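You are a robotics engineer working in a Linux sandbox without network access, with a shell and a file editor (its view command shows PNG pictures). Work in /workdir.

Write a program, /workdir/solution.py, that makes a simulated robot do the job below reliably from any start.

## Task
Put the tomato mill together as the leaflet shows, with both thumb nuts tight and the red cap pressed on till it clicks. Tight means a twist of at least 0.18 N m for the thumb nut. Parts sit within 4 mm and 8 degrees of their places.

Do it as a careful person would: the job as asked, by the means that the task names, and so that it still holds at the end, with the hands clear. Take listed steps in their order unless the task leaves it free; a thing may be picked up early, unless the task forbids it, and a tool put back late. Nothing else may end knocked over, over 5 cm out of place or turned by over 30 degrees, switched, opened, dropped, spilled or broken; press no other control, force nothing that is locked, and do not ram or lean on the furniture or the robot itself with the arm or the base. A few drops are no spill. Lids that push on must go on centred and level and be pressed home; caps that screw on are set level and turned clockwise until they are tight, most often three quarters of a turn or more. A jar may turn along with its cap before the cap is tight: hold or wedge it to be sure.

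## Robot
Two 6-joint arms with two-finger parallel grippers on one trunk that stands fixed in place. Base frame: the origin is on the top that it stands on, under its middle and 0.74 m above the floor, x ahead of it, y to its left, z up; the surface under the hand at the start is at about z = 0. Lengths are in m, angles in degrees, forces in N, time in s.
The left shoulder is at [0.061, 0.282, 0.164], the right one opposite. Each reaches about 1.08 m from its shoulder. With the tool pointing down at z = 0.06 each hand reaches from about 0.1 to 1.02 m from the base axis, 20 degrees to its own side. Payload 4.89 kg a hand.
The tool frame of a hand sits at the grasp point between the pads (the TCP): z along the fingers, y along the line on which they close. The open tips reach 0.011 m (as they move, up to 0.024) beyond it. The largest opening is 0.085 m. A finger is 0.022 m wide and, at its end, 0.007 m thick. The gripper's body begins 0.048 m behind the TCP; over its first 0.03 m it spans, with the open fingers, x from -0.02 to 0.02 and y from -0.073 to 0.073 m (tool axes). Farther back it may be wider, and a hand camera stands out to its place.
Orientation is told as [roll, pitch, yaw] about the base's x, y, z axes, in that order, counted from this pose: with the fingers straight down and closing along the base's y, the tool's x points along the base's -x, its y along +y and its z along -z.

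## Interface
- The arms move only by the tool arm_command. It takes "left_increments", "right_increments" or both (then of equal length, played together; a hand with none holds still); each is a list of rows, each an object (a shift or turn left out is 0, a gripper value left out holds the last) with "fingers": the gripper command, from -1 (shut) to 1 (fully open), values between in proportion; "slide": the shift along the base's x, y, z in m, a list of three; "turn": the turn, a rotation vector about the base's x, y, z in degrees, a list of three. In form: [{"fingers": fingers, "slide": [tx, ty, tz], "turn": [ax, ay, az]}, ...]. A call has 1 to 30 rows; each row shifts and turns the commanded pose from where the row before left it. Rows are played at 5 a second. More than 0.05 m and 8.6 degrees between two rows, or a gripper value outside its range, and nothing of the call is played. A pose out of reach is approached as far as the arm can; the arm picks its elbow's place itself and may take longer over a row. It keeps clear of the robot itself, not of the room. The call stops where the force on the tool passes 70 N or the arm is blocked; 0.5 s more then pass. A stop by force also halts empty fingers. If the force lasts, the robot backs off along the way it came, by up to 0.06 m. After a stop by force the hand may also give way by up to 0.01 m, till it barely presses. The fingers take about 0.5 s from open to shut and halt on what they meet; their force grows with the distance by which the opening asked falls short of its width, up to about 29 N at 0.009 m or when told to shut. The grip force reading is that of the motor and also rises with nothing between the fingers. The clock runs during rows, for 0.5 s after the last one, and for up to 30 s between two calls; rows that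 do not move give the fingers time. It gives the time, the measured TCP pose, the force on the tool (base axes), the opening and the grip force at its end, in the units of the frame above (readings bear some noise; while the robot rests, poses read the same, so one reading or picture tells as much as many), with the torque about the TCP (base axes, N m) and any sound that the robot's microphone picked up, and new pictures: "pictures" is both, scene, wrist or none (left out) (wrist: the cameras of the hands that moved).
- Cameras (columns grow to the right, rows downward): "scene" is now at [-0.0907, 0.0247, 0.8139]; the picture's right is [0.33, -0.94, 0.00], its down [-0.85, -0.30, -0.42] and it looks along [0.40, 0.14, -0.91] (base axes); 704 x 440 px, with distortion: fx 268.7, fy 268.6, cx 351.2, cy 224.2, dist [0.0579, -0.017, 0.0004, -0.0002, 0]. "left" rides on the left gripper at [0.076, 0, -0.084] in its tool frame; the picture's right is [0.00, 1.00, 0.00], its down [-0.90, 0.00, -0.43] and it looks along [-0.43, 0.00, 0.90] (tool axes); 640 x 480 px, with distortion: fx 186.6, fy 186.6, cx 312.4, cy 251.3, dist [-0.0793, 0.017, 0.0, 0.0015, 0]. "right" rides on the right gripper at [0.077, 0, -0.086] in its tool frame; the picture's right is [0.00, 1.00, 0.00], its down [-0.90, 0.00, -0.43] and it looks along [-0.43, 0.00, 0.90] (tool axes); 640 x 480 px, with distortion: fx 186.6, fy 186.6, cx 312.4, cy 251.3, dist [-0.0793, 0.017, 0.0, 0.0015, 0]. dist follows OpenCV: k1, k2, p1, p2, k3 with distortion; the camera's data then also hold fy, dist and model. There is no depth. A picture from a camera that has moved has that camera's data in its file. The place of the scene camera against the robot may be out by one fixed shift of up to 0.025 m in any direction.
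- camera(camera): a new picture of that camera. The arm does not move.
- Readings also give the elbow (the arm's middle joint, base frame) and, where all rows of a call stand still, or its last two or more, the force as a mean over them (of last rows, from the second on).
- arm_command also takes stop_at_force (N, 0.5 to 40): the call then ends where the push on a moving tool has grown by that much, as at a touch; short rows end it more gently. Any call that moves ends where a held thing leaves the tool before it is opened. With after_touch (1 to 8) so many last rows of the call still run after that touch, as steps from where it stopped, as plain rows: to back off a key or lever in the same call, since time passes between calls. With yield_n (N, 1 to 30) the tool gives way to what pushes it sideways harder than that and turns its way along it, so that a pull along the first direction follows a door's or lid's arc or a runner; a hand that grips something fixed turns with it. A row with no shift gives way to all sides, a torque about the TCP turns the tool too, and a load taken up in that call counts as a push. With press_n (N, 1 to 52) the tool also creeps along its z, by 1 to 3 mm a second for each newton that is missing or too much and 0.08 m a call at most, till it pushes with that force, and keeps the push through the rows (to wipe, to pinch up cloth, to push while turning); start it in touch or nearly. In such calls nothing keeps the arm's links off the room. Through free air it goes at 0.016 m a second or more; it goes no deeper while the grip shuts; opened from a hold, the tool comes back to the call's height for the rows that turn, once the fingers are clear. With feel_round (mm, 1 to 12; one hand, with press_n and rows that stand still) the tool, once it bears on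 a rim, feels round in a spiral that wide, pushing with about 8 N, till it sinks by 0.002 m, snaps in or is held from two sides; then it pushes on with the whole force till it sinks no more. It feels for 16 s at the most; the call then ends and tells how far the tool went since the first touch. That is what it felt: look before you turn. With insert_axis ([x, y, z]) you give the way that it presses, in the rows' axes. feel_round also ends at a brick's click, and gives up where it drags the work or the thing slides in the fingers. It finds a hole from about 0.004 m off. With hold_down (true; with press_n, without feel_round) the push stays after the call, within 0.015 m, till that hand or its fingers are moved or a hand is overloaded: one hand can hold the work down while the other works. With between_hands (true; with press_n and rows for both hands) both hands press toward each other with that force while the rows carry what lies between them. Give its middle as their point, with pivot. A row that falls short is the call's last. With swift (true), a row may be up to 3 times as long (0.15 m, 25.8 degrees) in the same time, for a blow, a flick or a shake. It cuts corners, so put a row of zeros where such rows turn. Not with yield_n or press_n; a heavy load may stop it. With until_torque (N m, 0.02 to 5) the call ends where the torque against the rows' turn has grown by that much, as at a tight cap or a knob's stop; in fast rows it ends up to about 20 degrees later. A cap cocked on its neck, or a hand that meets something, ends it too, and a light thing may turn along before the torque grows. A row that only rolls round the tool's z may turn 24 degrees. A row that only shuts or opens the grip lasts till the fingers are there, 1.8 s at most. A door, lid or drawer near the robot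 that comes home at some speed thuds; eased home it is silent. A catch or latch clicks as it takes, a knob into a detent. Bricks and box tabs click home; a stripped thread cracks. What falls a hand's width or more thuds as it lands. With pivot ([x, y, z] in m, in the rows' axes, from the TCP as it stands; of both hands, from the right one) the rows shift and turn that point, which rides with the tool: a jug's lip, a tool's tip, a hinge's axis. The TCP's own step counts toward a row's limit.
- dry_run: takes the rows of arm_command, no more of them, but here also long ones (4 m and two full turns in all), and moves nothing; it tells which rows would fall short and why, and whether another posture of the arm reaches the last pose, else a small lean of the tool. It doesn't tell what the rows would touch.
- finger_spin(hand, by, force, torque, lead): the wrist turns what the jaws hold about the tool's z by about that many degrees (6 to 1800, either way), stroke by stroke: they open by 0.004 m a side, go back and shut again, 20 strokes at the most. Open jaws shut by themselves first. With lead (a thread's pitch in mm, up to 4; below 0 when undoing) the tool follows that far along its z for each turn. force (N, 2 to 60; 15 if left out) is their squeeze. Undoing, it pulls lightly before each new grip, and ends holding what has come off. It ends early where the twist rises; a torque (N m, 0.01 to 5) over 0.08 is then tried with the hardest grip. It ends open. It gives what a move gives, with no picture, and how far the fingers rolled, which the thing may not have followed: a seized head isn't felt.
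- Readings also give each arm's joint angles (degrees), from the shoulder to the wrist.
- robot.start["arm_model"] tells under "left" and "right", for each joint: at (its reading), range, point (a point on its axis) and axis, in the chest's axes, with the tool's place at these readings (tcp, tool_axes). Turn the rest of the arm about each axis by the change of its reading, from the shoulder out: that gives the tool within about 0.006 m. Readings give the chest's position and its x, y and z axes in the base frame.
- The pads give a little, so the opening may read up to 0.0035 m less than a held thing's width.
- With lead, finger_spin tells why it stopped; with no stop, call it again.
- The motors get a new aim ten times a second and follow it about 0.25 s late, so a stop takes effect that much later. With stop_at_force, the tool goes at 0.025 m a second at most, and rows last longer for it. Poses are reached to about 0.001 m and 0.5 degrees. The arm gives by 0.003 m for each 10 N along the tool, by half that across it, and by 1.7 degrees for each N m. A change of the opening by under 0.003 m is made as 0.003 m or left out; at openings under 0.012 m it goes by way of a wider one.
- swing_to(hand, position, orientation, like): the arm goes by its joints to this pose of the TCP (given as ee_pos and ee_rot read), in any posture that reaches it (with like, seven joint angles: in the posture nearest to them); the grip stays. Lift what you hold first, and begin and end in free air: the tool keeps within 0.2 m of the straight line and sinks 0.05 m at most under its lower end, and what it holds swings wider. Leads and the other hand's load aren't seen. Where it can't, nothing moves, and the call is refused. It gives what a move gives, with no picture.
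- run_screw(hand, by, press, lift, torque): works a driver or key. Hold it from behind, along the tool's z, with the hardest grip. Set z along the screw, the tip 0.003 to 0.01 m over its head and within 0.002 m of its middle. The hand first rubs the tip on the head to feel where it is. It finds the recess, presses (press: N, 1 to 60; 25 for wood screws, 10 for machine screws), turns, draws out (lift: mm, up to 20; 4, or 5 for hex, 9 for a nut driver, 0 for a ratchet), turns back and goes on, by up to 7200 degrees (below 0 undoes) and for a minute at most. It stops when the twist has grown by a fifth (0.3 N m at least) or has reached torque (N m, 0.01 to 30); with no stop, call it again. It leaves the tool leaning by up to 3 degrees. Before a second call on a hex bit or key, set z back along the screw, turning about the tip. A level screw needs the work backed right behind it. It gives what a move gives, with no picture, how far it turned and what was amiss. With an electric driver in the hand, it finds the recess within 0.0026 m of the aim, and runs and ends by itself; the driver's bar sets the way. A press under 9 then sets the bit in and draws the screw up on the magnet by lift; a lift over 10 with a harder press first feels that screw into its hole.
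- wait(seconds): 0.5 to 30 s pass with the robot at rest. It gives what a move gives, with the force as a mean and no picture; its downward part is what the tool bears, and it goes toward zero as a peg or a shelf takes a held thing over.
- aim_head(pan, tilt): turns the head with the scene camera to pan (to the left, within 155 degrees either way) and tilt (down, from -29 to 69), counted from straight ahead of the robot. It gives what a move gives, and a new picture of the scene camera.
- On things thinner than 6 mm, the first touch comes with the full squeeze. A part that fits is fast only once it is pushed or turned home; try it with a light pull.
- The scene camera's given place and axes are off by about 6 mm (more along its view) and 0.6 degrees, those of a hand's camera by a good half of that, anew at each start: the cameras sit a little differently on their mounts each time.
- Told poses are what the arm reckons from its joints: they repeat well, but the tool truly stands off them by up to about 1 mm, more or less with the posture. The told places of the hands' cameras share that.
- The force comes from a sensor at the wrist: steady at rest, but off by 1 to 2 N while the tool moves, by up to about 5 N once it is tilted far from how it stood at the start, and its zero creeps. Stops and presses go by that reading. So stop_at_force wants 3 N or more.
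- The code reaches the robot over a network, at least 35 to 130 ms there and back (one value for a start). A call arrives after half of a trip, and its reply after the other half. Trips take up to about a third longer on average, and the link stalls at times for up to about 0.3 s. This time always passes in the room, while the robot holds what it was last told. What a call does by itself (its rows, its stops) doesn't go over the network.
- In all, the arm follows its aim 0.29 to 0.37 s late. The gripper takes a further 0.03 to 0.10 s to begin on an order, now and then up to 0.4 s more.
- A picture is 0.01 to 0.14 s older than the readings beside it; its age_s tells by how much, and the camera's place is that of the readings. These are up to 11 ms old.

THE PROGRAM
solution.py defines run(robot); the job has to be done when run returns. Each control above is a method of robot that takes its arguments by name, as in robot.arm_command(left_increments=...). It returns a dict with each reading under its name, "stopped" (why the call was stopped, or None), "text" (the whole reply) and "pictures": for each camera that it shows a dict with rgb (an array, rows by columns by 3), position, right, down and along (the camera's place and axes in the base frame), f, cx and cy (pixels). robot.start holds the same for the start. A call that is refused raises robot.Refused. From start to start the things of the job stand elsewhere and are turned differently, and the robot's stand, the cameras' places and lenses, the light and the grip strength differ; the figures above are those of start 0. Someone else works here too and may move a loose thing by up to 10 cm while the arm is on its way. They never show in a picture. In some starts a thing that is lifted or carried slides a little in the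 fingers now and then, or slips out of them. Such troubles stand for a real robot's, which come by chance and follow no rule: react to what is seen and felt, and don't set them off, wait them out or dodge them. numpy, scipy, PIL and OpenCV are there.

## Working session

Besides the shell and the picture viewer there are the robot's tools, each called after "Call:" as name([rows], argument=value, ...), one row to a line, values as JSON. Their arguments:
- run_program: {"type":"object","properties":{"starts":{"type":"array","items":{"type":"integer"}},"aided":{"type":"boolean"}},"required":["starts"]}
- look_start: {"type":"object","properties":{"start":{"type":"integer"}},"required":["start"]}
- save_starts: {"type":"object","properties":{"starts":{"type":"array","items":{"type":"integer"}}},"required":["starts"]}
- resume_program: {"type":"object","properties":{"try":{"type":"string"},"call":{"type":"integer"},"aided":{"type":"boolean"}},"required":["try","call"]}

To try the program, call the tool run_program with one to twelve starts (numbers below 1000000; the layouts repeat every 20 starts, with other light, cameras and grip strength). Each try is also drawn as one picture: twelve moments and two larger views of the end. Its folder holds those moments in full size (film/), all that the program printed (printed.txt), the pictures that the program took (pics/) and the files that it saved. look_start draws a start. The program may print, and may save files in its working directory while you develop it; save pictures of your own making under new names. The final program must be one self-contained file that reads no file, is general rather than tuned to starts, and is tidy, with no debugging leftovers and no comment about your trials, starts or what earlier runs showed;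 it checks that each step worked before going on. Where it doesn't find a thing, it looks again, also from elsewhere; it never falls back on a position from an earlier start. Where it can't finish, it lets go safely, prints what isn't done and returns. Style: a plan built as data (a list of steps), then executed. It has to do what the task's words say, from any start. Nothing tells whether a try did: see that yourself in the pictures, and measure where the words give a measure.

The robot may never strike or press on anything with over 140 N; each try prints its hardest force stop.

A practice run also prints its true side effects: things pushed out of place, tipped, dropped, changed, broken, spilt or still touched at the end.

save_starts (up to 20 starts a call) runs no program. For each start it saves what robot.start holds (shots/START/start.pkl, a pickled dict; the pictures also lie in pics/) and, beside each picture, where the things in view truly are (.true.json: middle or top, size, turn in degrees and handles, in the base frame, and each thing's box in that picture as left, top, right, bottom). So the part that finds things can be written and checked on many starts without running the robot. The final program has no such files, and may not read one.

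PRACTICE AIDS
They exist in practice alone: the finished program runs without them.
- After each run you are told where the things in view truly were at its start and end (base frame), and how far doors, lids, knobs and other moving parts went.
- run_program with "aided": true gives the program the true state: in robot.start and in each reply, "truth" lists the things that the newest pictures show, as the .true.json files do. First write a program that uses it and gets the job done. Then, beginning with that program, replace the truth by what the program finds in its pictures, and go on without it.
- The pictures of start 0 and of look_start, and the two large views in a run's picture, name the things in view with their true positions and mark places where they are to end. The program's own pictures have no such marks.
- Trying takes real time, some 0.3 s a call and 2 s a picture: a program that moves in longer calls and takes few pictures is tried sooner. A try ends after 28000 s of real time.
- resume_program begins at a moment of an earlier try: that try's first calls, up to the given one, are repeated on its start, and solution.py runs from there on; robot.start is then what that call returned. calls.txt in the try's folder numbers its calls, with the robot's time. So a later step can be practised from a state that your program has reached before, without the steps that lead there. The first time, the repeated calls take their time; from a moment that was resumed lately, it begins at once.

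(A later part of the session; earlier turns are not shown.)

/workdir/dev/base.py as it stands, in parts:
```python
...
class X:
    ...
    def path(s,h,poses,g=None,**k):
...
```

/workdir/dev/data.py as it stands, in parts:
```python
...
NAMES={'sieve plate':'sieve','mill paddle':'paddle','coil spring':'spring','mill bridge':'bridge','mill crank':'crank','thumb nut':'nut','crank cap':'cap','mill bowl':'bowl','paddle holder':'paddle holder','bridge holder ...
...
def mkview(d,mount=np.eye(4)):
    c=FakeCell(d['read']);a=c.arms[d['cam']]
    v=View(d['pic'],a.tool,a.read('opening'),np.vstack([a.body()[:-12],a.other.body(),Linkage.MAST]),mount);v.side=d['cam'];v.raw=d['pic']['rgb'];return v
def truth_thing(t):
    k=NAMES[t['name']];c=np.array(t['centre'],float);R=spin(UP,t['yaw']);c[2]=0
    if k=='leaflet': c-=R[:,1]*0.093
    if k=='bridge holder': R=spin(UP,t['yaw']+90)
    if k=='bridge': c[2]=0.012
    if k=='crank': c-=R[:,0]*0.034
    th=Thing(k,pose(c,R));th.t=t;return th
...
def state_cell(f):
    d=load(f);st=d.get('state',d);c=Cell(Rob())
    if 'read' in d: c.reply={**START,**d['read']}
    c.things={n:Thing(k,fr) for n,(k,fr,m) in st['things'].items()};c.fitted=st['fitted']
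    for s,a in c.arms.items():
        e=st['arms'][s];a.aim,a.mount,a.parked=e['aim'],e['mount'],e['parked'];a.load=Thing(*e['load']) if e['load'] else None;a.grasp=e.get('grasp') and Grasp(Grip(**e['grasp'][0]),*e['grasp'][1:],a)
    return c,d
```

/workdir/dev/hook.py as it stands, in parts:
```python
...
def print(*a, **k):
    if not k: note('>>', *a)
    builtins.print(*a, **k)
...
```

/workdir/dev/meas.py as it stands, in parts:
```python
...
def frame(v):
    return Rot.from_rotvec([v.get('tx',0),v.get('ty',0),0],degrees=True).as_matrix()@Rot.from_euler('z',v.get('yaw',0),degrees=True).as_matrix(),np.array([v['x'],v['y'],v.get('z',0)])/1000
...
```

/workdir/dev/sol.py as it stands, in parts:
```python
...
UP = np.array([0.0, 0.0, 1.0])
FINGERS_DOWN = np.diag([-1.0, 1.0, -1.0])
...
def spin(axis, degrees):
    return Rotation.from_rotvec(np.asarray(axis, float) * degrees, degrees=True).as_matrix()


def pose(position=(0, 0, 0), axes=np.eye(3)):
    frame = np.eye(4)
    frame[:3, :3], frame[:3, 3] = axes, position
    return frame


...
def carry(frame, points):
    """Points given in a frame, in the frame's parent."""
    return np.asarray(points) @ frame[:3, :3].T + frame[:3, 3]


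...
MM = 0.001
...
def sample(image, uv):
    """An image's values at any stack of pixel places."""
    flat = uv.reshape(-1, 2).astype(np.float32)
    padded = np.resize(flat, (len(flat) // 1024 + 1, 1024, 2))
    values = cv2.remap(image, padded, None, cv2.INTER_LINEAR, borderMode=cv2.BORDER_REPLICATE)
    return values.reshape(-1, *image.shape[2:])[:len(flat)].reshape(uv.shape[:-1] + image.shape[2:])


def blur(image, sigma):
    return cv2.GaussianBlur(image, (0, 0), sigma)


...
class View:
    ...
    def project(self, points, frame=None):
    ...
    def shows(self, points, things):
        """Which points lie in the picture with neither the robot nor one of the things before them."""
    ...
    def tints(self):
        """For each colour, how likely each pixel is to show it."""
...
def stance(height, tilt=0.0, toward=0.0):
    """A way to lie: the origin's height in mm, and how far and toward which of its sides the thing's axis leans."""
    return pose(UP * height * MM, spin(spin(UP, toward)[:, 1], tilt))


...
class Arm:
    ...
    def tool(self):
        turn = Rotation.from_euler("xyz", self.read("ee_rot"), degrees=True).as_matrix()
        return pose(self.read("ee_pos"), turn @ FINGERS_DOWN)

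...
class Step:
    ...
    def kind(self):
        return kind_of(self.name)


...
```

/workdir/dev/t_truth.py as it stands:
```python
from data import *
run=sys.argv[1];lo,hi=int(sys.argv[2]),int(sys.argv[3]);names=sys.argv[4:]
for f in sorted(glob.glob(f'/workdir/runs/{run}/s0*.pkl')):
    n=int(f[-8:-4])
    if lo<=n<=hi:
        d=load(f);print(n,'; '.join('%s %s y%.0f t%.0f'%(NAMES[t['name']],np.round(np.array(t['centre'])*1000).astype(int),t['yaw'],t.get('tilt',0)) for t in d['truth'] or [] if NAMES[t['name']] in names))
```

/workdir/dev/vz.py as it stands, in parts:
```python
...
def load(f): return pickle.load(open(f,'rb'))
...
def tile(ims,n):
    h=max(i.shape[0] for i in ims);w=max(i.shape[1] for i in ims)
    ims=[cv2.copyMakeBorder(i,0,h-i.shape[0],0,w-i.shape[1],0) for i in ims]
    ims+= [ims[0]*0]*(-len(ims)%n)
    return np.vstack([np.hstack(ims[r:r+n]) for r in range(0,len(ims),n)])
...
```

```bash
cd /workdir/dev; cat > t_held.py <<'E'
from data import *
np.set_printoptions(precision=1,suppress=True,linewidth=200,sign=' ')
CEN={'sieve':(0,0,10),'paddle':(0,0,45),'spring':(0,0,16),'bridge':(0,0,4),'nut':(0,0,8),'crank':(34,0,23),'cap':(0,0,9)}
def samples(pat):
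  for run in sorted(glob.glob('/workdir/runs/%s*'%pat)):
    for f in sorted(glob.glob(run+'/s0*.pkl')):
        d=load(f);st=d['state'];a=st['arms'][d['cam']]
        if not a['load'] or not d['truth']: continue
        c,d=state_cell(f);arm=c.arms[d['cam']];k=arm.load.kind
        est=carry(arm.tool@arm.load.frame,np.array(CEN[k])*MM)
        ts=[t for t in d['truth'] if NAMES[t['name']]==k]
        if not ts: continue
        t=min(ts,key=lambda t:np.linalg.norm(t['centre']-est))
        yield run,f,c,d,arm,k,t,est
if __name__=='__main__':
  last=None
  for run,f,c,d,arm,k,t,est in samples(sys.argv[1]):
        e=(np.array(t['centre'])-est)@(arm.tool@pose(axes=FINGERS_DOWN))[:3,:3]*1000
        key=(run,k,str(arm.grasp.tool[:3,3]))
        if key!=last: print('\n',run[-2:],k[:3],d['cam'][0],f[-7:-4],end=' ');last=key
        print(e,'t%.0f'%t.get('tilt',0),end=' ')
E
python3 t_held.py 023 | cut -c1-200 | sort -k2,2 -s
```

```text
 40 bri r 101 [ 0.1 -0.  -0.2] t0 [ 1.1  0.3 -0.4] t0 
 42 bri l 098 [ 0.3  0.4 -0.4] t0 [ 0.   0.6 -0.8] t0 [ 0.7  1.1  0.4] t0 [-0.1  0.3 -0.2] t0 
 43 bri r 104 [-0.   0.4  0.1] t0 [-0.3  0.8 -0.3] t0 
 44 bri l 121 [-0.  -0.  -0.1] t0 [ 0.9  0.1  0.4] t0 
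 46 bri r 103 [ 0.3 -0.8 -0.1] t0 [ 0.4  0.4  0.2] t0 
 47 bri l 112 [-0.1  0.3 -0.1] t1 [ 0.2  1.   0.3] t0 [-0.1  0.8  0.1] t0 [-0.4  0.9 -0.1] t0 [ 0.1  0.9  0.6] t0 [-0.4  0.8  0.1] t0 
 47 bri l 172 [ 0.2  0.4 -0.5] t0 [-1.   1.2  0.3] t0 
 50 bri r 102 [-0.  -0.3 -0. ] t0 [ 0.5 -0.2 -0.7] t0 
 51 bri l 106 [-1.   0.6 -0.2] t1 [-0.8  0.9  0.5] t1 
 40 cap l 216 [ 0.4  0.1  0.2] t0 [ 0.1  0.4 -0.1] t0 
 44 cap l 389 [ 3.6  0.5 -5.6] t1 [ 2.2  0.  -5.2] t1 [ 3.   1.2 -5. ] t2 [ 1.9  1.2 -4.8] t2 [ 2.4  0.4 -4.2] t2 [ 2.   1.3 -3.9] t2 
 44 cap l 452 [-0.2  0.4  0.5] t0 [-0.4  0.8  0.2] t0 
 50 cap l 216 [ 0.1 -0.   0.2] t0 [ 0.4 -0.2  0.4] t0 
 40 cra l 198 [-0.5  0.1  0.1] t0 [-0.2  0.5  0.3] t0 
 44 cra l 371 [-0.8 -0.3  0.3] t0 [ 0.1  0.2 -0.2] t0 
 50 cra l 199 [-0.2 -0.3  0.5] t0 [-0.1  0.6 -0.3] t0 
 51 cra l 218 [-0.2 -0.3  0.3] t1 [ 0.1  0.  -0.6] t0 
 40 nut r 117 [ 0.7  0.5 -0.1] t0 [ 0.9  0.  -0.6] t0 
 40 nut r 153 [ 0.4  0.2  0.3] t0 [ 0.4  0.3 -0.6] t0 
 42 nut l 135 [ 0.4 -0.2  0.2] t0 [ 0.1  0.8 -0.8] t0 
 42 nut l 168 [-0.2  0.5  0.4] t0 [ 0.3  0.4 -0.3] t0 
 43 nut r 140 [-0.3 -0.1  0.5] t0 [-0.6  0.8  0.1] t0 
 43 nut l 182 [ 0.4 -0.5 -0.2] t1 [ 0.6  0.1 -0.9] t1 
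 44 nut l 142 [ 0.2  0.  -0.7] t0 [-0.   0.5  0.2] t0 
 44 nut l 173 [-0.2  0.2  0.5] t0 [-0.3  0.6 -1.8] t0 
 46 nut r 124 [ 0.1  0.4 -0.5] t0 [ 0.8  0.5 -0.3] t0 
 46 nut r 157 [ 0.6  0.8 -0.1] t0 [ 0.3  0.8 -0.6] t0 
 47 nut l 193 [-0.2  0.4  0.1] t0 [ 0.3  0.5 -1.2] t0 
 47 nut l 232 [-0.2 -0.  -0.1] t0 [ 0.   0.6 -0.4] t0 
 50 nut r 120 [-0.   0.   0.4] t0 [ 0.3  0.8 -0.5] t0 
 50 nut r 157 [ 1.2  0.2  0.1] t0 [ 1.  -0.1  0.1] t0 
 51 nut l 128 [-0.7  0.9  0.5] t0 [-0.4  1.1 -1.1] t0 
 51 nut l 162 [-0.2  0.4  0.5] t0 [-0.8  1.3  0.7] t0 
 40 pad r 066 [ 0.4  0.4  2.1] t1 [ 0.1  0.   2.2] t0 
 41 pad r 066 [-0.6  0.5  1.8] t0 [-0.2  0.7  1.2] t0 
 42 pad l 061 [-0.3 -0.3  1.9] t0 [ 0.5  0.   0.2] t0 
 43 pad r 065 [-0.9  0.7  0.9] t1 [-0.8 -0.1  0.6] t1 
 44 pad l 071 [ 0.3  0.4  1.8] t0 [-0.1  0.3  1.5] t0 
 46 pad r 065 [-0.5 -0.6  1.3] t0 [-0.4 -0.1  1.1] t0 
 47 pad l 061 [-1.5  0.7  1.4] t0 [ 0.2  0.4  0.8] t0 
 49 pad l 072 [-0.  -0.4 -1. ] t0 [ 0.9 -0.  -0. ] t0 
 50 pad l 060 [ 0.8 -0.2  2.2] t1 [ 0.8  0.8  0.7] t1 
 51 pad l 069 [-0.2  0.4  1.3] t0 [ 0.3  1.1  0.9] t1 
 40 sie r 049 [ 1.   0.6 -0.2] t0 [ 1.  -0.9 -1.3] t0 
 41 sie r 049 [-0.1  0.  -0.5] t0 [-0.7 -0.3 -0.5] t0 
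 42 sie l 043 [-0.4  0.6 -0.3] t0 [ 0.   1.  -0.2] t0 
 43 sie r 048 [-0.1  0.6 -0.7] t0 [-0.3  0.2 -0.8] t0 
 44 sie r 048 [ 1.  -0.  -0.9] t0 [-0.   0.4 -1. ] t0 
 46 sie r 048 [ 0.6  1.   0.2] t0 [-0.2 -0.4 -1.1] t0 
 47 sie l 042 [-1.2  0.8 -0.5] t0 [-0.7  0.5 -0.8] t0 
 48 sie r 063 [ 1.  -0.4 -0.2] t0 [ 0.2  0.3 -0.1] t0 
 49 sie r 049 [ 0.4  0.1 -1.1] t0 [ 0.6  0.2 -1. ] t0 
 50 sie l 043 [ 0.   0.4 -0.9] t0 [ 0.7  0.3 -0.6] t0 
 51 sie r 047 [-0.1  0.1 -0.5] t0 [-0.7 -0.3 -0.2] t0 
 40 spr r 083 [ 1.   0.1  0.1] t0 [ 1.7 -0.4 -0.2] t0 
 41 spr r 083 [-0.3 -0.5  0.7] t0 [-0.9  0.8  0. ] t0 
 42 spr l 081 [ 0.4 -0.3  1. ] t0 [-1.7  1.   0.8] t0 
 43 spr r 083 [ 0.1  0.6 -0.1] t1 [ 1.1 -0.3 -0.2] t1 
 44 spr l 088 [ 1.2  0.6 -0.4] t0 [ 0.4  0.9  0.2] t0 
 46 spr r 084 [ 0.2 -0.6 -0.4] t0 [ 0. -0.  1.] t0 
 47 spr l 078 [-0.1  0.1 -0.4] t0 [-0.9  1.4 -0.3] t0 [-0.7  1.   0.7] t3 [ 0.4  1.   0.9] t3 
 49 spr l 089 [ 0.4 -0.4 -0.6] t0 [-0.   0.1  0.5] t0 
 50 spr r 085 [ 0.7 -0.   0.2] t0 [ 0.6  0.1  0.2] t0 
 51 spr l 087 [-0.4  0.3 -0.1] t1 [-1.4  0.9  0.2] t1 
```

```bash
cd /workdir; grep -n -B3 -A12 "slipped" runs/023_start44/printed.txt | cut -c1-260 | head -30; awk '$1>=96 && $1<=108' runs/023_start44/log.txt | cut -c1-220 | sed -E 's/ +/ /g'; cd dev; python3 t_truth.py 023_start44 95 122 bridge "bridge holder"
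```

```text
26-[97] grasp bridge left (0, 0, 4) turn 0 lean 0 cost 2.9
27-[99] recheck bridge [ 239.63 -175.47   12.1 ] yaw 14.08 tilt 0.0 m0.84
28-   [104 t=236] stopped in row 3 (left hand): the held thing left the tool
29:bridge: it slipped out of the fingers
30-[112] search bridge [ 238.98 -174.78   12.52] yaw 14.88 tilt 0.0 m0.76
31-[112] grasp bridge left (0, 0, 4) turn 0 lean 0 cost 3.0
32-[114] recheck bridge [ 239.37 -175.06   12.24] yaw 14.88 tilt 0.0 m0.83
33-[119] picked bridge opening 26.0 t=265 held [ -0.37   0.   -20.76] yaw -0.12 tilt 0.2
34-[121] measure held [ -0.72  -0.42 -21.05] yaw -0.18 tilt 0.2 m0.82 | bowl [289.65  50.19   0.14] yaw -90.47 tilt 0.0 m0.89
35-[123] measure held [ -0.28  -0.6  -21.26] yaw -0.26 tilt 0.2 m0.81 | bowl [289.62  50.04   0.22] yaw -90.53 tilt 0.0 m0.91
36-   [126 t=278] stopped in row 19 (left hand): touch
37-   [127 t=279] 
38-   [128 t=281] stopped in row 3 (left hand): touch
39-   [129 t=288] the left tool went since the first touch: [-0.0008, -0.0011, -0.0003] / stopped in row 5 (left hand): it sank and bears again, or is held from two sides
40-[129] let_down True off [-0.12 -1.08 -0.38]
41-[133] inspect bridge dz -0.3 [  0.7   -0.04 129.69] yaw -0.50 tilt 0.5 m0.72 bowl m0.91 t=292
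96 223.9 l 1 d [0. 0. 0.] [0. 0. 0.] at [290.8 50.4 224.9] [0.4, -0.3, -90.1] F [0.7, 0.3, -0.3] M [-0.05, 0.14, -0.04] op 85.2 {}
98 228.7 l 17 d [ -52.3 -226.42 -145. ] [ -0.12 0.42 104.73] at [ 238.9 -175.6 79.4] [-0.3, 0.2, 14.5] F [0.6, 0.3, 0.3] M [-0.05, 0.1, 0.01] op 46.4 {}
100 229.9 l 1 d [1. 0. 1.] [ 0.5 -0. -0.5] at [ 239.7 -175.2 80.4] [0.2, 0.1, 14.0] F [0.5, 0.5, -0.2] M [-0.09, 0.08, 0.0] op 46.4 {}
101 232.6 l 10 d [ -0.07 -0.27 -47.49] [0. 0. 0.] at [ 240.1 -175.7 34.6] [0.2, 0.1, 14.0] F [0.6, 0.2, 0.1] M [-0.03, 0.09, 0.0] op 46.4 {'stop_at_force': 5}
102 233.6 l 1 d [ 0. 0. -2.] [0. 0. 0.] at [ 240.1 -175.7 32.6] [0.2, 0.1, 14.0] F [0.6, 0.0, 0.0] M [0.01, 0.12, 0.01] op 46.4 {}
103 234.7 l 1 d [0. 0. 0.] [0. 0. 0.] at [ 240.2 -175.7 32.6] [0.2, 0.1, 14.0] F [0.5, 0.2, 0.3] M [-0.02, 0.17, -0.01] op 26.0 {}
104 236.0 l 3 d [ 0. 0. 40.] [0. 0. 0.] at [ 239.9 -175.6 72.4] [0.2, 0.1, 14.0] F [0.6, 0.2, -0.4] M [-0.03, 0.08, 0.01] op 0.0 {}
105 237.2 l 1 d [0. 0. 0.] [0. 0. 0.] at [ 239.9 -175.6 72.2] [0.2, 0.1, 14.0] F [0.5, 0.0, -0.6] M [0.0, 0.08, 0.01] op 12.1 {}
106 239.5 l 8 d [ 0. 0. 152.6] [0. 0. 0.] at [ 239.8 -175.2 225.2] [0.2, 0.1, 14.0] F [0.2, 0.5, -0.9] M [-0.08, 0.04, -0.01] op 12.1 {}
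107 245.4 l 25 d [27.84 9.79 25. ] [ -0.1 0.11 -174.82] at [ 268.8 -165.9 250.1] [-0.1, 0.0, -160.7] F [0.3, 0.2, -0.5] M [-0.02, 0.05, 0.0] op 85.2 {}
97 bridge [ 240 -175   16] y14 t0; bridge holder [ 240 -175    6] y-76 t0
99 bridge [ 240 -175   16] y14 t0; bridge holder [ 240 -175    6] y-76 t0
108 bridge [ 240 -174   16] y15 t0; bridge holder [ 240 -175    6] y-76 t0
110 bridge [ 240 -174   16] y15 t0; bridge holder [ 240 -175    6] y-76 t0
112 bridge [ 240 -174   16] y15 t0; bridge holder [ 240 -175    6] y-76 t0
114 bridge [ 240 -174   16] y15 t0; bridge holder [ 240 -175    6] y-76 t0
121 bridge [326  50 184] y-90 t0; bridge holder [ 240 -175    6] y-76 t0
```

```bash
cd /workdir/dev; cat > t_rel.py <<'E'
from t_held import *
np.set_printoptions(precision=2)
import collections
rows=collections.defaultdict(list);last=None;seq=[]
def tr(d,k,near):
    ts=[t for t in d['truth'] if NAMES[t['name']]==k]
    return np.array(min(ts,key=lambda t:np.linalg.norm(t['centre']-near))['centre']) if ts else None
groups=collections.OrderedDict()
for run,f,c,d,arm,k,t,est in samples(sys.argv[1]): groups.setdefault((run,k,str(arm.grasp.tool[:3,3])),[]).append((f,c,d,arm,t))
for (run,k,_),g in groups.items():
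    if len(g)<2 or (run[-2:]=='44' and k=='cap'): continue
    (f0,c0,d0,a0,t0),(f1,c1,d1,a1,t1)=g[:2]
    n=int(f1[-8:-4]);c2,_=state_cell(f'{run}/st{n:04d}.pkl');a2=c2.arms[a1.side]
    U=(a1.tool@pose(axes=FINGERS_DOWN))[:3,:3];cen=np.array(CEN[k])*MM
    def e(load): return np.mean([(np.array(t['centre'])-carry(a.tool@load.frame,cen))@U for a,t in((a0,t0),(a1,t1))],0)*1000
    eb=(tr(d1,'bowl',est)-c2.things['bowl'].frame[:3,3])@U*1000
    onto={'paddle':'sieve','spring':'paddle','crank':'paddle','cap':'paddle'}.get(k)
    eo=(tr(d1,onto,est)-carry(c2.things[onto].frame,np.array(CEN[onto])*MM))@U*1000 if onto and tr(d1,onto,est) is not None else eb
    rows[k].append(np.r_[e(a0.load)[:2],e(a2.load)[:2],eb[:2],eo[:2],(e(a0.load)-eo)[:2],(e(a2.load)-eo)[:2]])
print('pick err | fit err | bowl err | onto err | rel pick | rel fit')
for k,r in rows.items():
    r=np.array(r);print(k,len(r));print('  mean',r.mean(0));print('  sd  ',r.std(0))
E
python3 t_rel.py 023
```

```text
pick err | fit err | bowl err | onto err | rel pick | rel fit
sieve 11
  mean [ 0.09  0.19  0.45  0.32 -0.79  0.14 -0.79  0.14  0.87  0.05  1.24  0.18]
  sd   [ 0.65  0.24  0.59  0.47  3.52  0.33  3.52  0.33  3.38  0.35  3.4   0.4 ]
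paddle 10
  mean [-0.16  0.07  0.03  0.43  0.16  0.01  0.84  0.83 -1.   -0.77 -0.81 -0.41]
  sd   [ 0.66  0.44  0.43  0.42  0.54  0.36  1.37  0.92  1.57  0.69  1.36  0.66]
spring 10
  mean [ 0.36  0.09 -0.2   0.35  1.29  0.11  0.26  0.28  0.1  -0.2  -0.46  0.06]
  sd   [ 0.56  0.32  0.85  0.66  3.57  0.51  0.48  0.48  0.73  0.47  0.84  0.54]
bridge 9
  mean [ 0.01  0.2  -0.01  0.34 -2.62 -0.03 -2.62 -0.03  2.63  0.23  2.62  0.37]
  sd   [ 0.46  0.38  0.44  0.37  4.77  0.47  4.77  0.47  4.86  0.6   4.84  0.29]
nut 16
  mean [ 0.19  0.19  0.33  0.56  0.32  0.26  0.32  0.26 -0.13 -0.06  0.01  0.3 ]
  sd   [ 0.43  0.29  0.55  0.4   0.55  0.43  0.55  0.43  0.62  0.49  0.52  0.51]
crank 4
  mean [-0.22 -0.11 -0.13  0.27 12.27  0.23  0.66  0.44 -0.88 -0.54 -0.79 -0.17]
  sd   [  0.25   0.24   0.38   0.17  12.58   0.71   0.36   0.33   0.44   0.21   0.5    0.2 ]
cap 2
  mean [ 0.45  0.13  0.04  0.31  6.42  0.41 -0.15  0.06  0.6   0.07  0.19  0.25]
  sd   [ 0.16  0.08  0.07  0.14  5.16  0.01  0.24  0.06  0.41  0.01  0.31  0.08]
```

```bash
cd /workdir; head -30 runs/023_start48/printed.txt | cut -c1-600; cat dev/t_find.py; cat dev/vz.py
```

```text
[34] survey cpu 22 bowl [340. 100.   0.] m0.00; leaflet [559.  32.   0.] m0.89; bridge [259. -73.  13.] m0.66; bridge holder [259. -73.   0.] m0.00; sieve [169. 248.   0.] m0.75; paddle [-265. -119.    7.] m0.41; crank [ 459. -281.    0.] m0.55; cap [373. 311.   0.] m0.74; spring [303. 444.   0.] m0.75; first nut [ 375. -168.    0.] m0.63; second nut [ 362. -240.    0.] m0.66; paddle holder [460. 352.   0.] m0.56
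[34] grasp sieve right (0, 0, 12) turn 75 lean 0 cost 1.5
[42] recheck sieve [168.42 246.3    0.  ] yaw 0.00 tilt 0.0 m0.68
sieve: the sieve is not between the fingers
[54] search sieve [165.45 187.55   0.  ] yaw 0.00 tilt 0.0 m0.80
[54] grasp sieve right (0, 0, 12) turn 75 lean 0 cost 0.0
[56] recheck sieve [165.94 188.57   0.  ] yaw 0.00 tilt 0.0 m0.65
[61] picked sieve opening 22.0 t=159 held [ -0.17   0.02 -29.2 ] yaw -75.20 tilt 0.2
[63] measure held [ -0.04  -0.4  -28.99] yaw -75.20 tilt 0.2 m0.70 | bowl [339.3   98.69  -0.19] yaw -90.06 tilt 0.0 m0.78
[65] measure held [ -1.17  -0.18 -28.48] yaw -75.20 tilt 0.2 m0.85 | bowl [339.09  98.94   0.26] yaw -90.10 tilt 0.0 m0.82
   [68 t=169] stopped in row 10 (right hand): touch
[68] let_down True off [0.07 0.   0.26]
[72] inspect sieve dz 3.0 [-0.36 -0.9  72.99] yaw 59.98 tilt 5.0 m0.82 bowl m0.85 t=173
[72] grasp paddle right (0, 0, 54) turn 285 lean 0 cost 0.0
paddle: the right arm has no clear way
paddle: the right arm has no clear way
paddle: the right arm has no clear way
paddle: the right arm has no clear way
paddle: the right arm has no clear way
paddle: the right arm has no clear way
Not done: paddle
from data import *
np.set_printoptions(precision=2,suppress=True,linewidth=160)
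ims=[];R={}
for run in (RUNS if len(sys.argv)<2 else [RUNS[int(i)] for i in sys.argv[1].split(',')]):
    vs,T=prepared(run);known=[]
    for k in list(LOOKS)+['nut']:
        t0=time.time();g=find(vs,k,known);dt=time.time()-t0;tt=[t for t in T if t.kind==k];out=''
        if g:
            t=min(tt,key=lambda t:np.linalg.norm(t.middle-g.middle));known.append(g)
            if k=='paddle':
                c=carry(g.frame,(0,0,.045))-t.t['centre'];out+=' z0=%.1f tilt %.0f/%s dir %.0f'%(g.frame[2,3]*1e3,tilt_of(g.frame),t.t['tilt'],wrap(np.degrees(np.arctan2(g.frame[1,2],g.frame[0,2]))-yaw_of(g.frame)));ims.append(show(min(vs,key=lambda v:-len(v.outline(g,known[:-1]))/np.linalg.norm(v.eye-g.middle)),g,known[:-1],256))
            else: c=g.frame[:3,3]-t.frame[:3,3]
            out='%.1f/%.0f(%.2f)'%(np.linalg.norm(c)*1e3,wrap(yaw_of(g.frame)-yaw_of(t.frame))*(len(LOOKS[k].yaws)>1),g.merit)+out
        R.setdefault(k,[]).append((out or 'NONE',dt))
    if '-f' in os.environ.get('O',''):
      for k in LOOKS:
        t0=time.time();g=find(vs,k,known);R.setdefault('false '+k,[]).append(('%.2f'%g.merit if g else '-',time.time()-t0))
for k,r in R.items(): print('%-13s %.1fs'%(k,np.mean([x[1] for x in r])),' | '.join(x[0] for x in r))
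cv2.imwrite('/workdir/v/a.png',tile(ims,5))
import numpy as np, cv2, pickle, glob, json
def load(f): return pickle.load(open(f,'rb'))
def KD(p): return np.array([[p['f'],0,p['cx']],[0,p.get('fy',p['f']),p['cy']],[0,0,1.]]),np.array(p['dist'],float)
def Rc(p): return np.array([p['right'],p['down'],p['along']],float)
def proj(p,P):
    P=np.asarray(P,float); c=(P-np.array(p['position']))@Rc(p).T
    z=np.maximum(c[...,2],1e-4)
    x=c[...,0]/z;y=c[...,1]/z;r2=x*x+y*y
    k1,k2,p1,p2,k3=p['dist']; k=1+k1*r2+k2*r2*r2+k3*r2**3
    xd=x*k+2*p1*x*y+p2*(r2+2*x*x); yd=y*k+p1*(r2+2*y*y)+2*p2*x*y
    return np.stack([xd*p['f']+p['cx'],yd*p.get('fy',p['f'])+p['cy']],-1)
def rays(p,uv):
    K,D=KD(p); n=cv2.undistortPointsIter(np.asarray(uv,float).reshape(-1,1,2),K,D,None,None,(3,50,1e-9)).reshape(-1,2)
    d=np.c_[n,np.ones(len(n))]@Rc(p); return d/np.linalg.norm(d,axis=1)[:,None]
def onz(p,uv,z):
    d=rays(p,uv);o=np.array(p['position']); return o+d*((z-o[2])/d[:,2:3])
def plane(p,o,eu,ev,W,H,res):
    u,v=np.meshgrid((np.arange(W)-W/2+.5)*res,(np.arange(H)-H/2+.5)*res)
    P=np.array(o)+u[...,None]*np.array(eu)+v[...,None]*np.array(ev)
    uv=proj(p,P).astype(np.float32)
    return cv2.remap(p['rgb'][...,::-1],uv[...,0],uv[...,1],cv2.INTER_CUBIC)
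def tile(ims,n):
    h=max(i.shape[0] for i in ims);w=max(i.shape[1] for i in ims)
    ims=[cv2.copyMakeBorder(i,0,h-i.shape[0],0,w-i.shape[1],0) for i in ims]
    ims+= [ims[0]*0]*(-len(ims)%n)
    return np.vstack([np.hstack(ims[r:r+n]) for r in range(0,len(ims),n)])
def gain(im,q=99.5):
    return np.clip(im*(250/np.percentile(im,q)),0,255).astype(np.uint8)
```

```bash
cd /workdir/dev; cat > t_surv.py <<'E'
from data import *
def survey_data(run):
    files=sorted(glob.glob(f'/workdir/runs/{run}/s0*.pkl'))[:12]
    n=int(files[-1][-8:-4]);c,_=state_cell(f'/workdir/runs/{run}/st{n:04d}.pkl')
    ds=[load(f) for f in files];vs=[mkview(d,c.arms[d['cam']].mount) for d in ds]
    T={}
    for d in ds:
        for t in d['truth'] or []: T[(t['name'],tuple(np.round(t['centre'],2)))]=t
    return c,vs,list(T.values())
if __name__=='__main__':
    c,vs,T=survey_data(sys.argv[1])
    for t in T: print(t['name'],t['centre'],t['yaw'],t.get('tilt'))
    cv2.imwrite('/workdir/v/a.png',cv2.resize(tile([np.clip(v.rgb[::-1,::-1,::-1]*190,0,255).astype(np.uint8) for v in vs],4),None,fx=.7,fy=.7,interpolation=cv2.INTER_AREA))
E
python3 t_surv.py 023_start48
```

```text
sieve plate [0.169, 0.248, 0.01] -102.0 0
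mill paddle [0.553, 0.422, 0.044] -92.0 13
coil spring [0.302, 0.444, 0.016] -29.0 0
mill bridge [0.265, -0.072, 0.016] 9.0 0
mill crank [0.452, -0.314, 0.023] -102.0 0
thumb nut [0.363, -0.24, 0.008] -32.0 0
thumb nut [0.375, -0.168, 0.008] 63.0 0
crank cap [0.373, 0.312, 0.009] -47.0 0
bridge holder [0.265, -0.072, 0.006] -81.0 0
mill bowl [0.34, 0.1, 0.077] -90.0 0
leaflet [0.652, 0.021, 0.133] -98.0 0
paddle holder [0.459, 0.352, 0.014] -105.0 0
```

View /workdir/v/a.png

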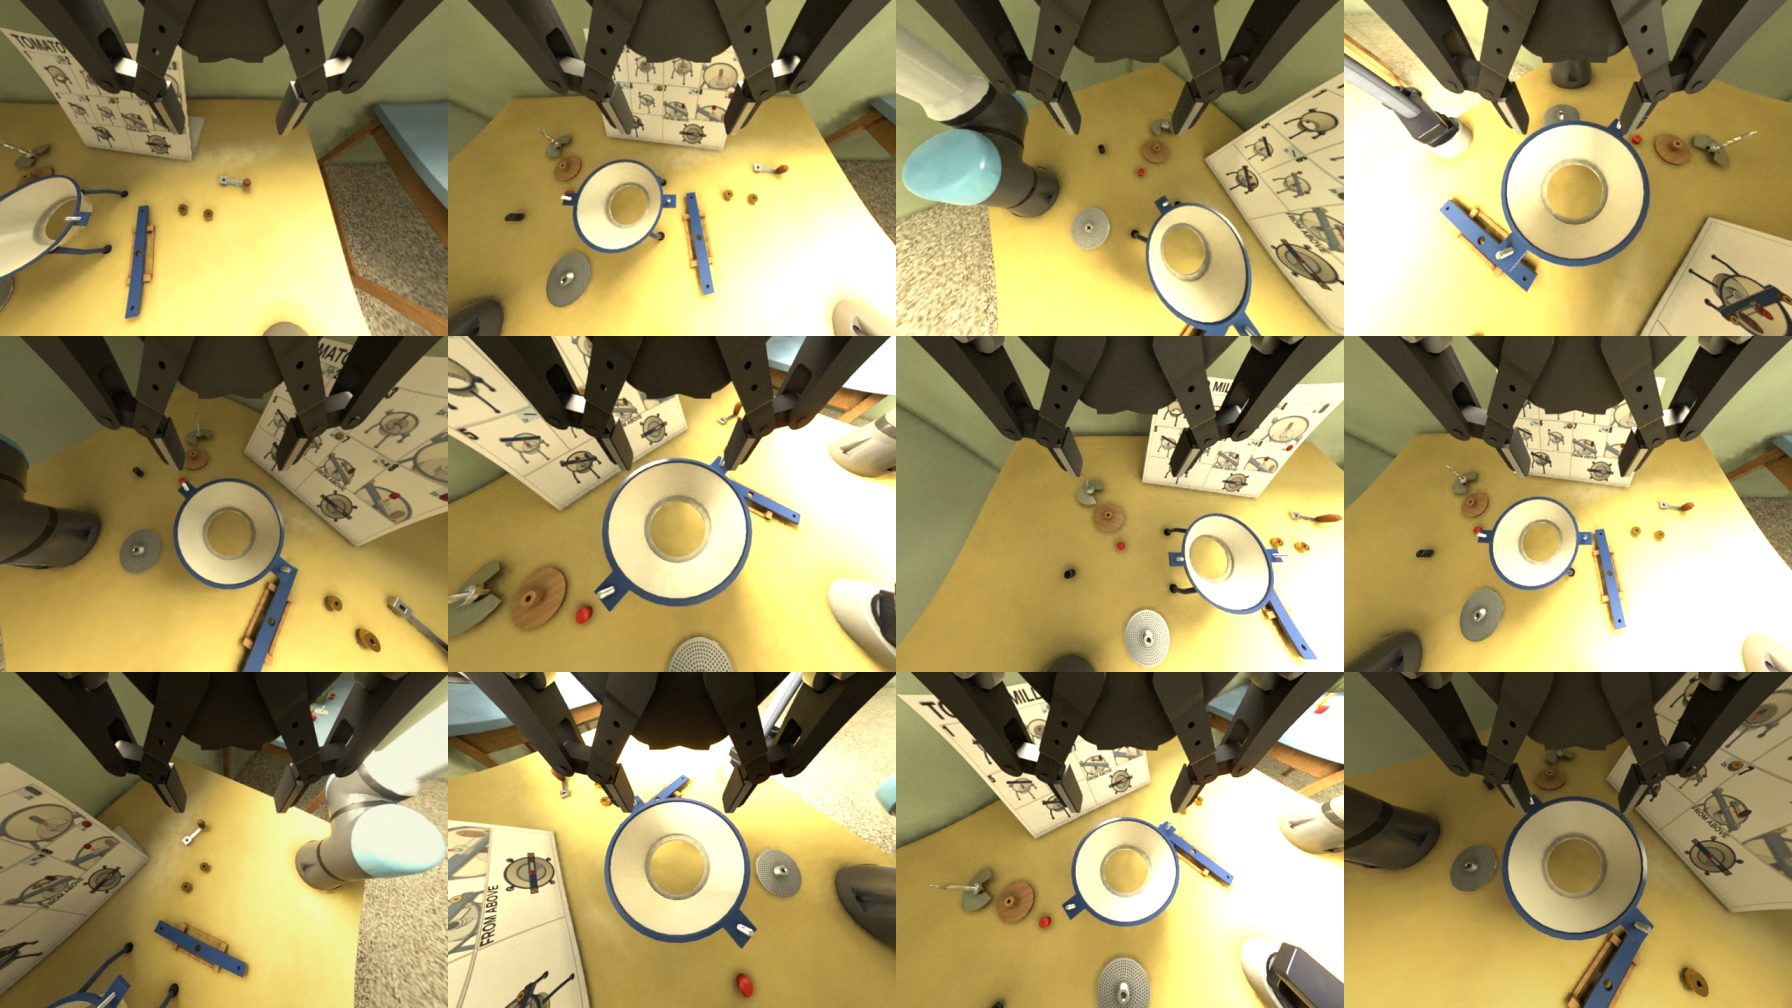

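```bash
cd /workdir/dev; cat > t_col2.py <<'E'
from t_surv import *
np.set_printoptions(precision=2,suppress=True,linewidth=200)
runs=[os.path.basename(p) for p in sorted(glob.glob('/workdir/runs/023_*'))]
def true_things(T):
    out=[]
    for t in T:
        th=truth_thing(t)
        if th.kind=='paddle':
            R=spin(UP,t['yaw'])@stance(0,t['tilt'],130)[:3,:3];th.frame=pose(np.array(t['centre'])-R[:,2]*.045,R)
        out.append(th)
    return out
if __name__=='__main__':
  for run in runs:
    c,vs,T=survey_data(run);TT=true_things(T);line=run[-2:]
    for kind in('paddle','sieve'):
        t=[t for t in TT if t.kind==kind][0];F=[];tint=[]
        for v in vs:
            P=carry(t.frame,t.shape.cloud[np.hypot(*t.shape.cloud[:,:2].T)>0.02]);ok=v.shows(P,[o for o in TT if o is not t])
            if ok.mean()>.7:
                col=sample(blur(v.rgb,.7),v.project(P[ok]))+.02;F.append(np.median(np.c_[np.log(col[:,0]/col[:,1]),np.log(col[:,2]/col[:,1]),np.log(col[:,1])],0));tint.append(sample(v.tints['pale'],v.project(P[ok])).mean())
        F=np.array(F);line+=' %s %s..%s tint %.2f..%.2f'%(kind[:3],F.min(0),F.max(0),min(tint),max(tint))
    print(line)
E
python3 t_col2.py
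```

```text
40 pad [ 0.05 -0.36 -0.49]..[ 0.09 -0.19  0.05] tint 0.86..0.97 sie [ 0.06 -0.26 -0.56]..[ 0.08 -0.22  0.16] tint 0.93..0.99
41 pad [ 0.06 -0.4  -0.76]..[ 0.1  -0.2   0.07] tint 0.57..0.95 sie [ 0.07 -0.33 -0.66]..[ 0.08 -0.25 -0.48] tint 0.85..0.96
42 pad [ 0.05 -0.49 -0.83]..[ 0.11 -0.34 -0.29] tint 0.35..0.92 sie [ 0.05 -0.3  -0.64]..[ 0.08 -0.25 -0.25] tint 0.91..0.99
43 pad [ 0.05 -0.36 -0.6 ]..[ 0.1  -0.2   0.04] tint 0.73..0.98 sie [ 0.05 -0.31 -0.72]..[ 0.09 -0.19 -0.06] tint 0.82..0.98
44 pad [ 0.08 -0.51 -0.69]..[ 0.1  -0.33 -0.36] tint 0.43..0.95 sie [ 0.08 -0.3  -0.57]..[ 0.09 -0.24 -0.4 ] tint 0.92..0.98
45 pad [ 0.08 -0.45 -0.82]..[ 0.11 -0.32 -0.42] tint 0.34..0.92 sie [ 0.06 -0.34 -0.69]..[ 0.09 -0.22 -0.33] tint 0.86..0.98
46 pad [ 0.03 -0.35 -0.41]..[ 0.11 -0.22 -0.07] tint 0.79..0.93 sie [ 0.06 -0.3  -0.57]..[ 0.09 -0.21  0.01] tint 0.88..0.99
47 pad [ 0.1  -0.59 -0.72]..[ 0.19 -0.34 -0.45] tint 0.17..0.69 sie [ 0.07 -0.3  -0.65]..[ 0.09 -0.22 -0.04] tint 0.90..0.99
48 pad [ 0.05 -0.59 -0.92]..[ 0.1  -0.39 -0.45] tint 0.12..0.79 sie [ 0.04 -0.29 -0.84]..[ 0.08 -0.16  0.16] tint 0.76..0.99
49 pad [ 0.07 -0.41 -0.83]..[ 0.1  -0.31 -0.49] tint 0.47..0.88 sie [ 0.05 -0.28 -0.94]..[ 0.08 -0.18 -0.24] tint 0.67..0.97
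50 pad [ 0.05 -0.3  -0.38]..[ 0.08 -0.2   0.05] tint 0.87..0.97 sie [ 0.05 -0.29 -0.48]..[ 0.07 -0.2   0.22] tint 0.92..0.99
51 pad [ 0.06 -0.55 -1.21]..[ 0.17 -0.4  -0.61] tint 0.03..0.74 sie [ 0.03 -0.27 -0.92]..[ 0.1  -0.17  0.05] tint 0.60..0.96
```

```bash
cd /workdir/dev; python3 t_truth.py 023_start48 40 80 sieve bowl; awk '$1>=64 && $1<=72' ../runs/023_start48/log.txt | cut -c1-220 | sed -E 's/ +/ /g'; grep -h "inspect" ../runs/023_*/printed.txt | grep -v nut | sed -E 's/^\[[0-9]+\] inspect //; s/ +/ /g; s/ t=.*//' | sort -s -k1,1 | cut -c1-110
```

```text
42 sieve [169 248  10] y-102 t0; bowl [340 100  77] y-90 t0
50 sieve [167 189  10] y-102 t0; bowl [340 100  77] y-90 t0
52 sieve [167 189  10] y-102 t0; bowl [340 100  77] y-90 t0
54 sieve [167 189  10] y-102 t0; bowl [340 100  77] y-90 t0
56 sieve [167 189  10] y-102 t0; bowl [340 100  77] y-90 t0
63 sieve [317 125 190] y-132 t0; bowl [340 100  77] y-90 t0
65 sieve [340  99  94] y-132 t0; bowl [340 100  77] y-90 t0
72 sieve [340 100  80] y-132 t0; bowl [340 100  77] y-90 t0
64 163.8 r 3 d [ 23.62 -25.77 -95.34] [ 0. 0. -0.06] at [339.9 99.1 113.1] [-0.1, 0.3, 44.9] F [-0.1, 0.1, -1.5] M [-0.02, -0.01, 0.02] op 22.0 {}
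66 165.0 r 1 d [ 0. 1. -3.] [0. 0. 0.] at [339.6 99.8 110.9] [-0.1, 0.3, 44.9] F [0.4, -0.6, -1.0] M [0.08, 0.04, 0.02] op 22.0 {}
67 166.0 r 1 d [ 0. 0. -1.] [0. 0. 0.] at [339.7 99.8 109.3] [-0.1, 0.3, 44.9] F [0.4, 0.0, -1.0] M [-0.01, 0.04, 0.02] op 22.0 {}
68 168.6 r 11 d [ 0. 0. -15.06] [0. 0. 0.] at [339.9 100. 99. ] [-0.1, 0.3, 44.9] F [-0.4, 0.0, 1.0] M [-0.11, -0.1, 0.02] op 22.0 {'stop_at_force': 4}
69 169.8 r 1 d [0. 0. 0.] [0. 0. 0.] at [339.9 99.9 98.9] [-0.1, 0.3, 44.9] F [0.2, 0.2, 0.3] M [-0.03, 0.03, 0.04] op 34.4 {}
70 171.9 r 7 d [ 0. 0. 126.] [0. 0. 0.] at [339.6 100. 225. ] [-0.1, 0.3, 44.9] F [0.2, 0.1, 0.0] M [-0.03, 0.03, -0.01] op 34.4 {}
71 173.2 r 1 d [0. 0. 0.] [0. 0. 0.] at [339.6 100.1 224.9] [-0.1, 0.3, 44.9] F [-0.1, -0.1, -0.3] M [0.0, -0.02, 0.0] op 84.8 {}
bridge dz -0.7 [ -0.19 0.57 129.32] yaw -179.74 tilt 0.5 m0.75 bowl m0.85
bridge dz 0.1 [ 0.09 -0.73 130.15] yaw 0.06 tilt 0.3 m0.72 bowl m0.90
bridge dz -0.2 [ 0.62 0.92 129.77] yaw 179.97 tilt 0.2 m0.73 bowl m0.90
bridge dz -0.3 [ 0.7 -0.04 129.69] yaw -0.50 tilt 0.5 m0.72 bowl m0.91
bridge dz 0.3 [ 0.62 0.94 130.28] yaw -179.94 tilt 0.6 m0.73 bowl m0.90
bridge dz -1.0 [ 0.44 0.1 129.03] yaw 0.33 tilt 0.8 m0.72 bowl m0.87
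bridge dz 0.5 [ -0.43 0.23 130.46] yaw 179.74 tilt 0.1 m0.75 bowl m0.88
bridge dz -0.1 [ 0.94 0.6 129.89] yaw 0.14 tilt 0.8 m0.72 bowl m0.90
cap dz -0.7 [ -0.47 1.76 155.35] yaw 163.90 tilt 0.0 m0.68 bowl m0.85
cap dz 0.6 [ 0.09 0.18 156.61] yaw 89.98 tilt 0.0 m0.62 bowl m0.89
cap dz 0.1 [ 0.67 0.37 156.07] yaw 90.04 tilt 0.0 m0.69 bowl m0.90
crank dz 1.8 [ 0.61 1.09 144.96] yaw 0.83 tilt 0.6 m0.59 bowl m0.86
crank dz 3.3 [ 2.36 0.82 146.53] yaw -0.99 tilt 2.4 m0.62 bowl m0.83
crank dz 0.9 [ 0.09 0.61 144.07] yaw 0.35 tilt 4.6 m0.67 bowl m0.91
crank dz 3.0 [ 3.01 0.29 146.15] yaw -0.17 tilt 1.2 m0.61 bowl m0.81
paddle dz -1.1 [ 0. 1.09 73.41] yaw -0.70 tilt 0.1 m0.62 bowl m0.87
paddle dz -1.2 [-0.85 -0.59 73.34] yaw -0.64 tilt 0.4 m0.64 bowl m0.84
paddle dz 0.4 [-1.18 -1.16 74.88] yaw -0.07 tilt 0.4 m0.68 bowl m0.87
paddle dz -0.2 [ 1.12 -1.88 74.27] yaw -0.07 tilt 0.2 m0.66 bowl m0.85
paddle dz -1.2 [ 1.35 0.12 73.34] yaw 0.22 tilt 0.8 m0.64 bowl m0.87
paddle dz 0.2 [ 1.78 1.26 74.74] yaw 0.76 tilt 0.5 m0.66 bowl m0.87
paddle dz -0.5 [-0.98 0.63 73.99] yaw -0.15 tilt 0.5 m0.61 bowl m0.85
paddle dz 0.6 [-1.17 -1.55 75.14] yaw -0.35 tilt 0.3 m0.68 bowl m0.88
paddle dz 0.0 [ 0.87 0.5 74.52] yaw 0.97 tilt 0.7 m0.66 bowl m0.89
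paddle dz -0.8 [ 2.16 1.11 73.68] yaw -0.56 tilt 0.3 m0.60 bowl m0.87
sieve dz -1.2 [-1.66 1.67 68.81] yaw 60.36 tilt 6.8 m0.74 bowl m0.87
sieve dz 0.6 [-0.46 -1.03 70.64] yaw 59.76 tilt 1.4 m0.86 bowl m0.88
sieve dz 2.6 [-1.37 -1.36 72.57] yaw 29.97 tilt 1.5 m0.84 bowl m0.90
sieve dz 1.2 [-1.39 -0.05 71.19] yaw 74.89 tilt 4.7 m0.79 bowl m0.88
sieve dz 0.3 [-1.45 1.45 70.29] yaw 59.45 tilt 5.2 m0.78 bowl m0.90
sieve dz 1.9 [-0.69 -1.04 71.9 ] yaw 59.82 tilt 5.8 m0.82 bowl m0.88
sieve dz -1.7 [ 1.64 1.77 68.25] yaw 60.38 tilt 0.4 m0.78 bowl m0.88
sieve dz 3.0 [-0.36 -0.9 72.99] yaw 59.98 tilt 5.0 m0.82 bowl m0.85
sieve dz 0.9 [ 0.27 -1.04 70.94] yaw 59.79 tilt 1.0 m0.79 bowl m0.88
sieve dz 3.0 [-1.14 -1.18 72.98] yaw 90.52 tilt 1.0 m0.87 bowl m0.87
sieve dz 3.3 [ 0.29 -0.94 73.29] yaw 75.17 tilt 6.0 m0.83 bowl m0.85
spring dz -1.9 [ 2.07 -0.46 95.59] yaw 59.70 tilt 0.0 m0.67 bowl m0.86
spring dz -0.4 [-1.17 -0.48 97.15] yaw 119.86 tilt 0.0 m0.66 bowl m0.87
spring dz -1.5 [-1.93 -0.92 96.02] yaw 89.70 tilt 0.0 m0.52 bowl m0.88
spring dz -1.3 [ 1.69 -1.77 96.17] yaw 44.64 tilt 0.0 m0.72 bowl m0.88
spring dz -1.0 [-0.28 1.14 96.49] yaw 15.15 tilt 0.0 m0.78 bowl m0.85
spring dz -1.0 [-0.83 1.76 96.5 ] yaw 149.83 tilt 0.0 m0.60 bowl m0.88
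spring dz -1.2 [-0.99 -2.08 96.33] yaw -166.02 tilt 0.0 m0.47 bowl m0.87
spring dz -2.1 [-0.72 -0.6 95.42] yaw 59.81 tilt 0.0 m0.46 bowl m0.88
spring dz -0.8 [ 1.08 -0.41 96.69] yaw 74.58 tilt 0.0 m0.76 bowl m0.88
spring dz -0.4 [-1.25 -0.74 97.1 ] yaw -14.60 tilt 0.0 m0.49 bowl m0.85
```

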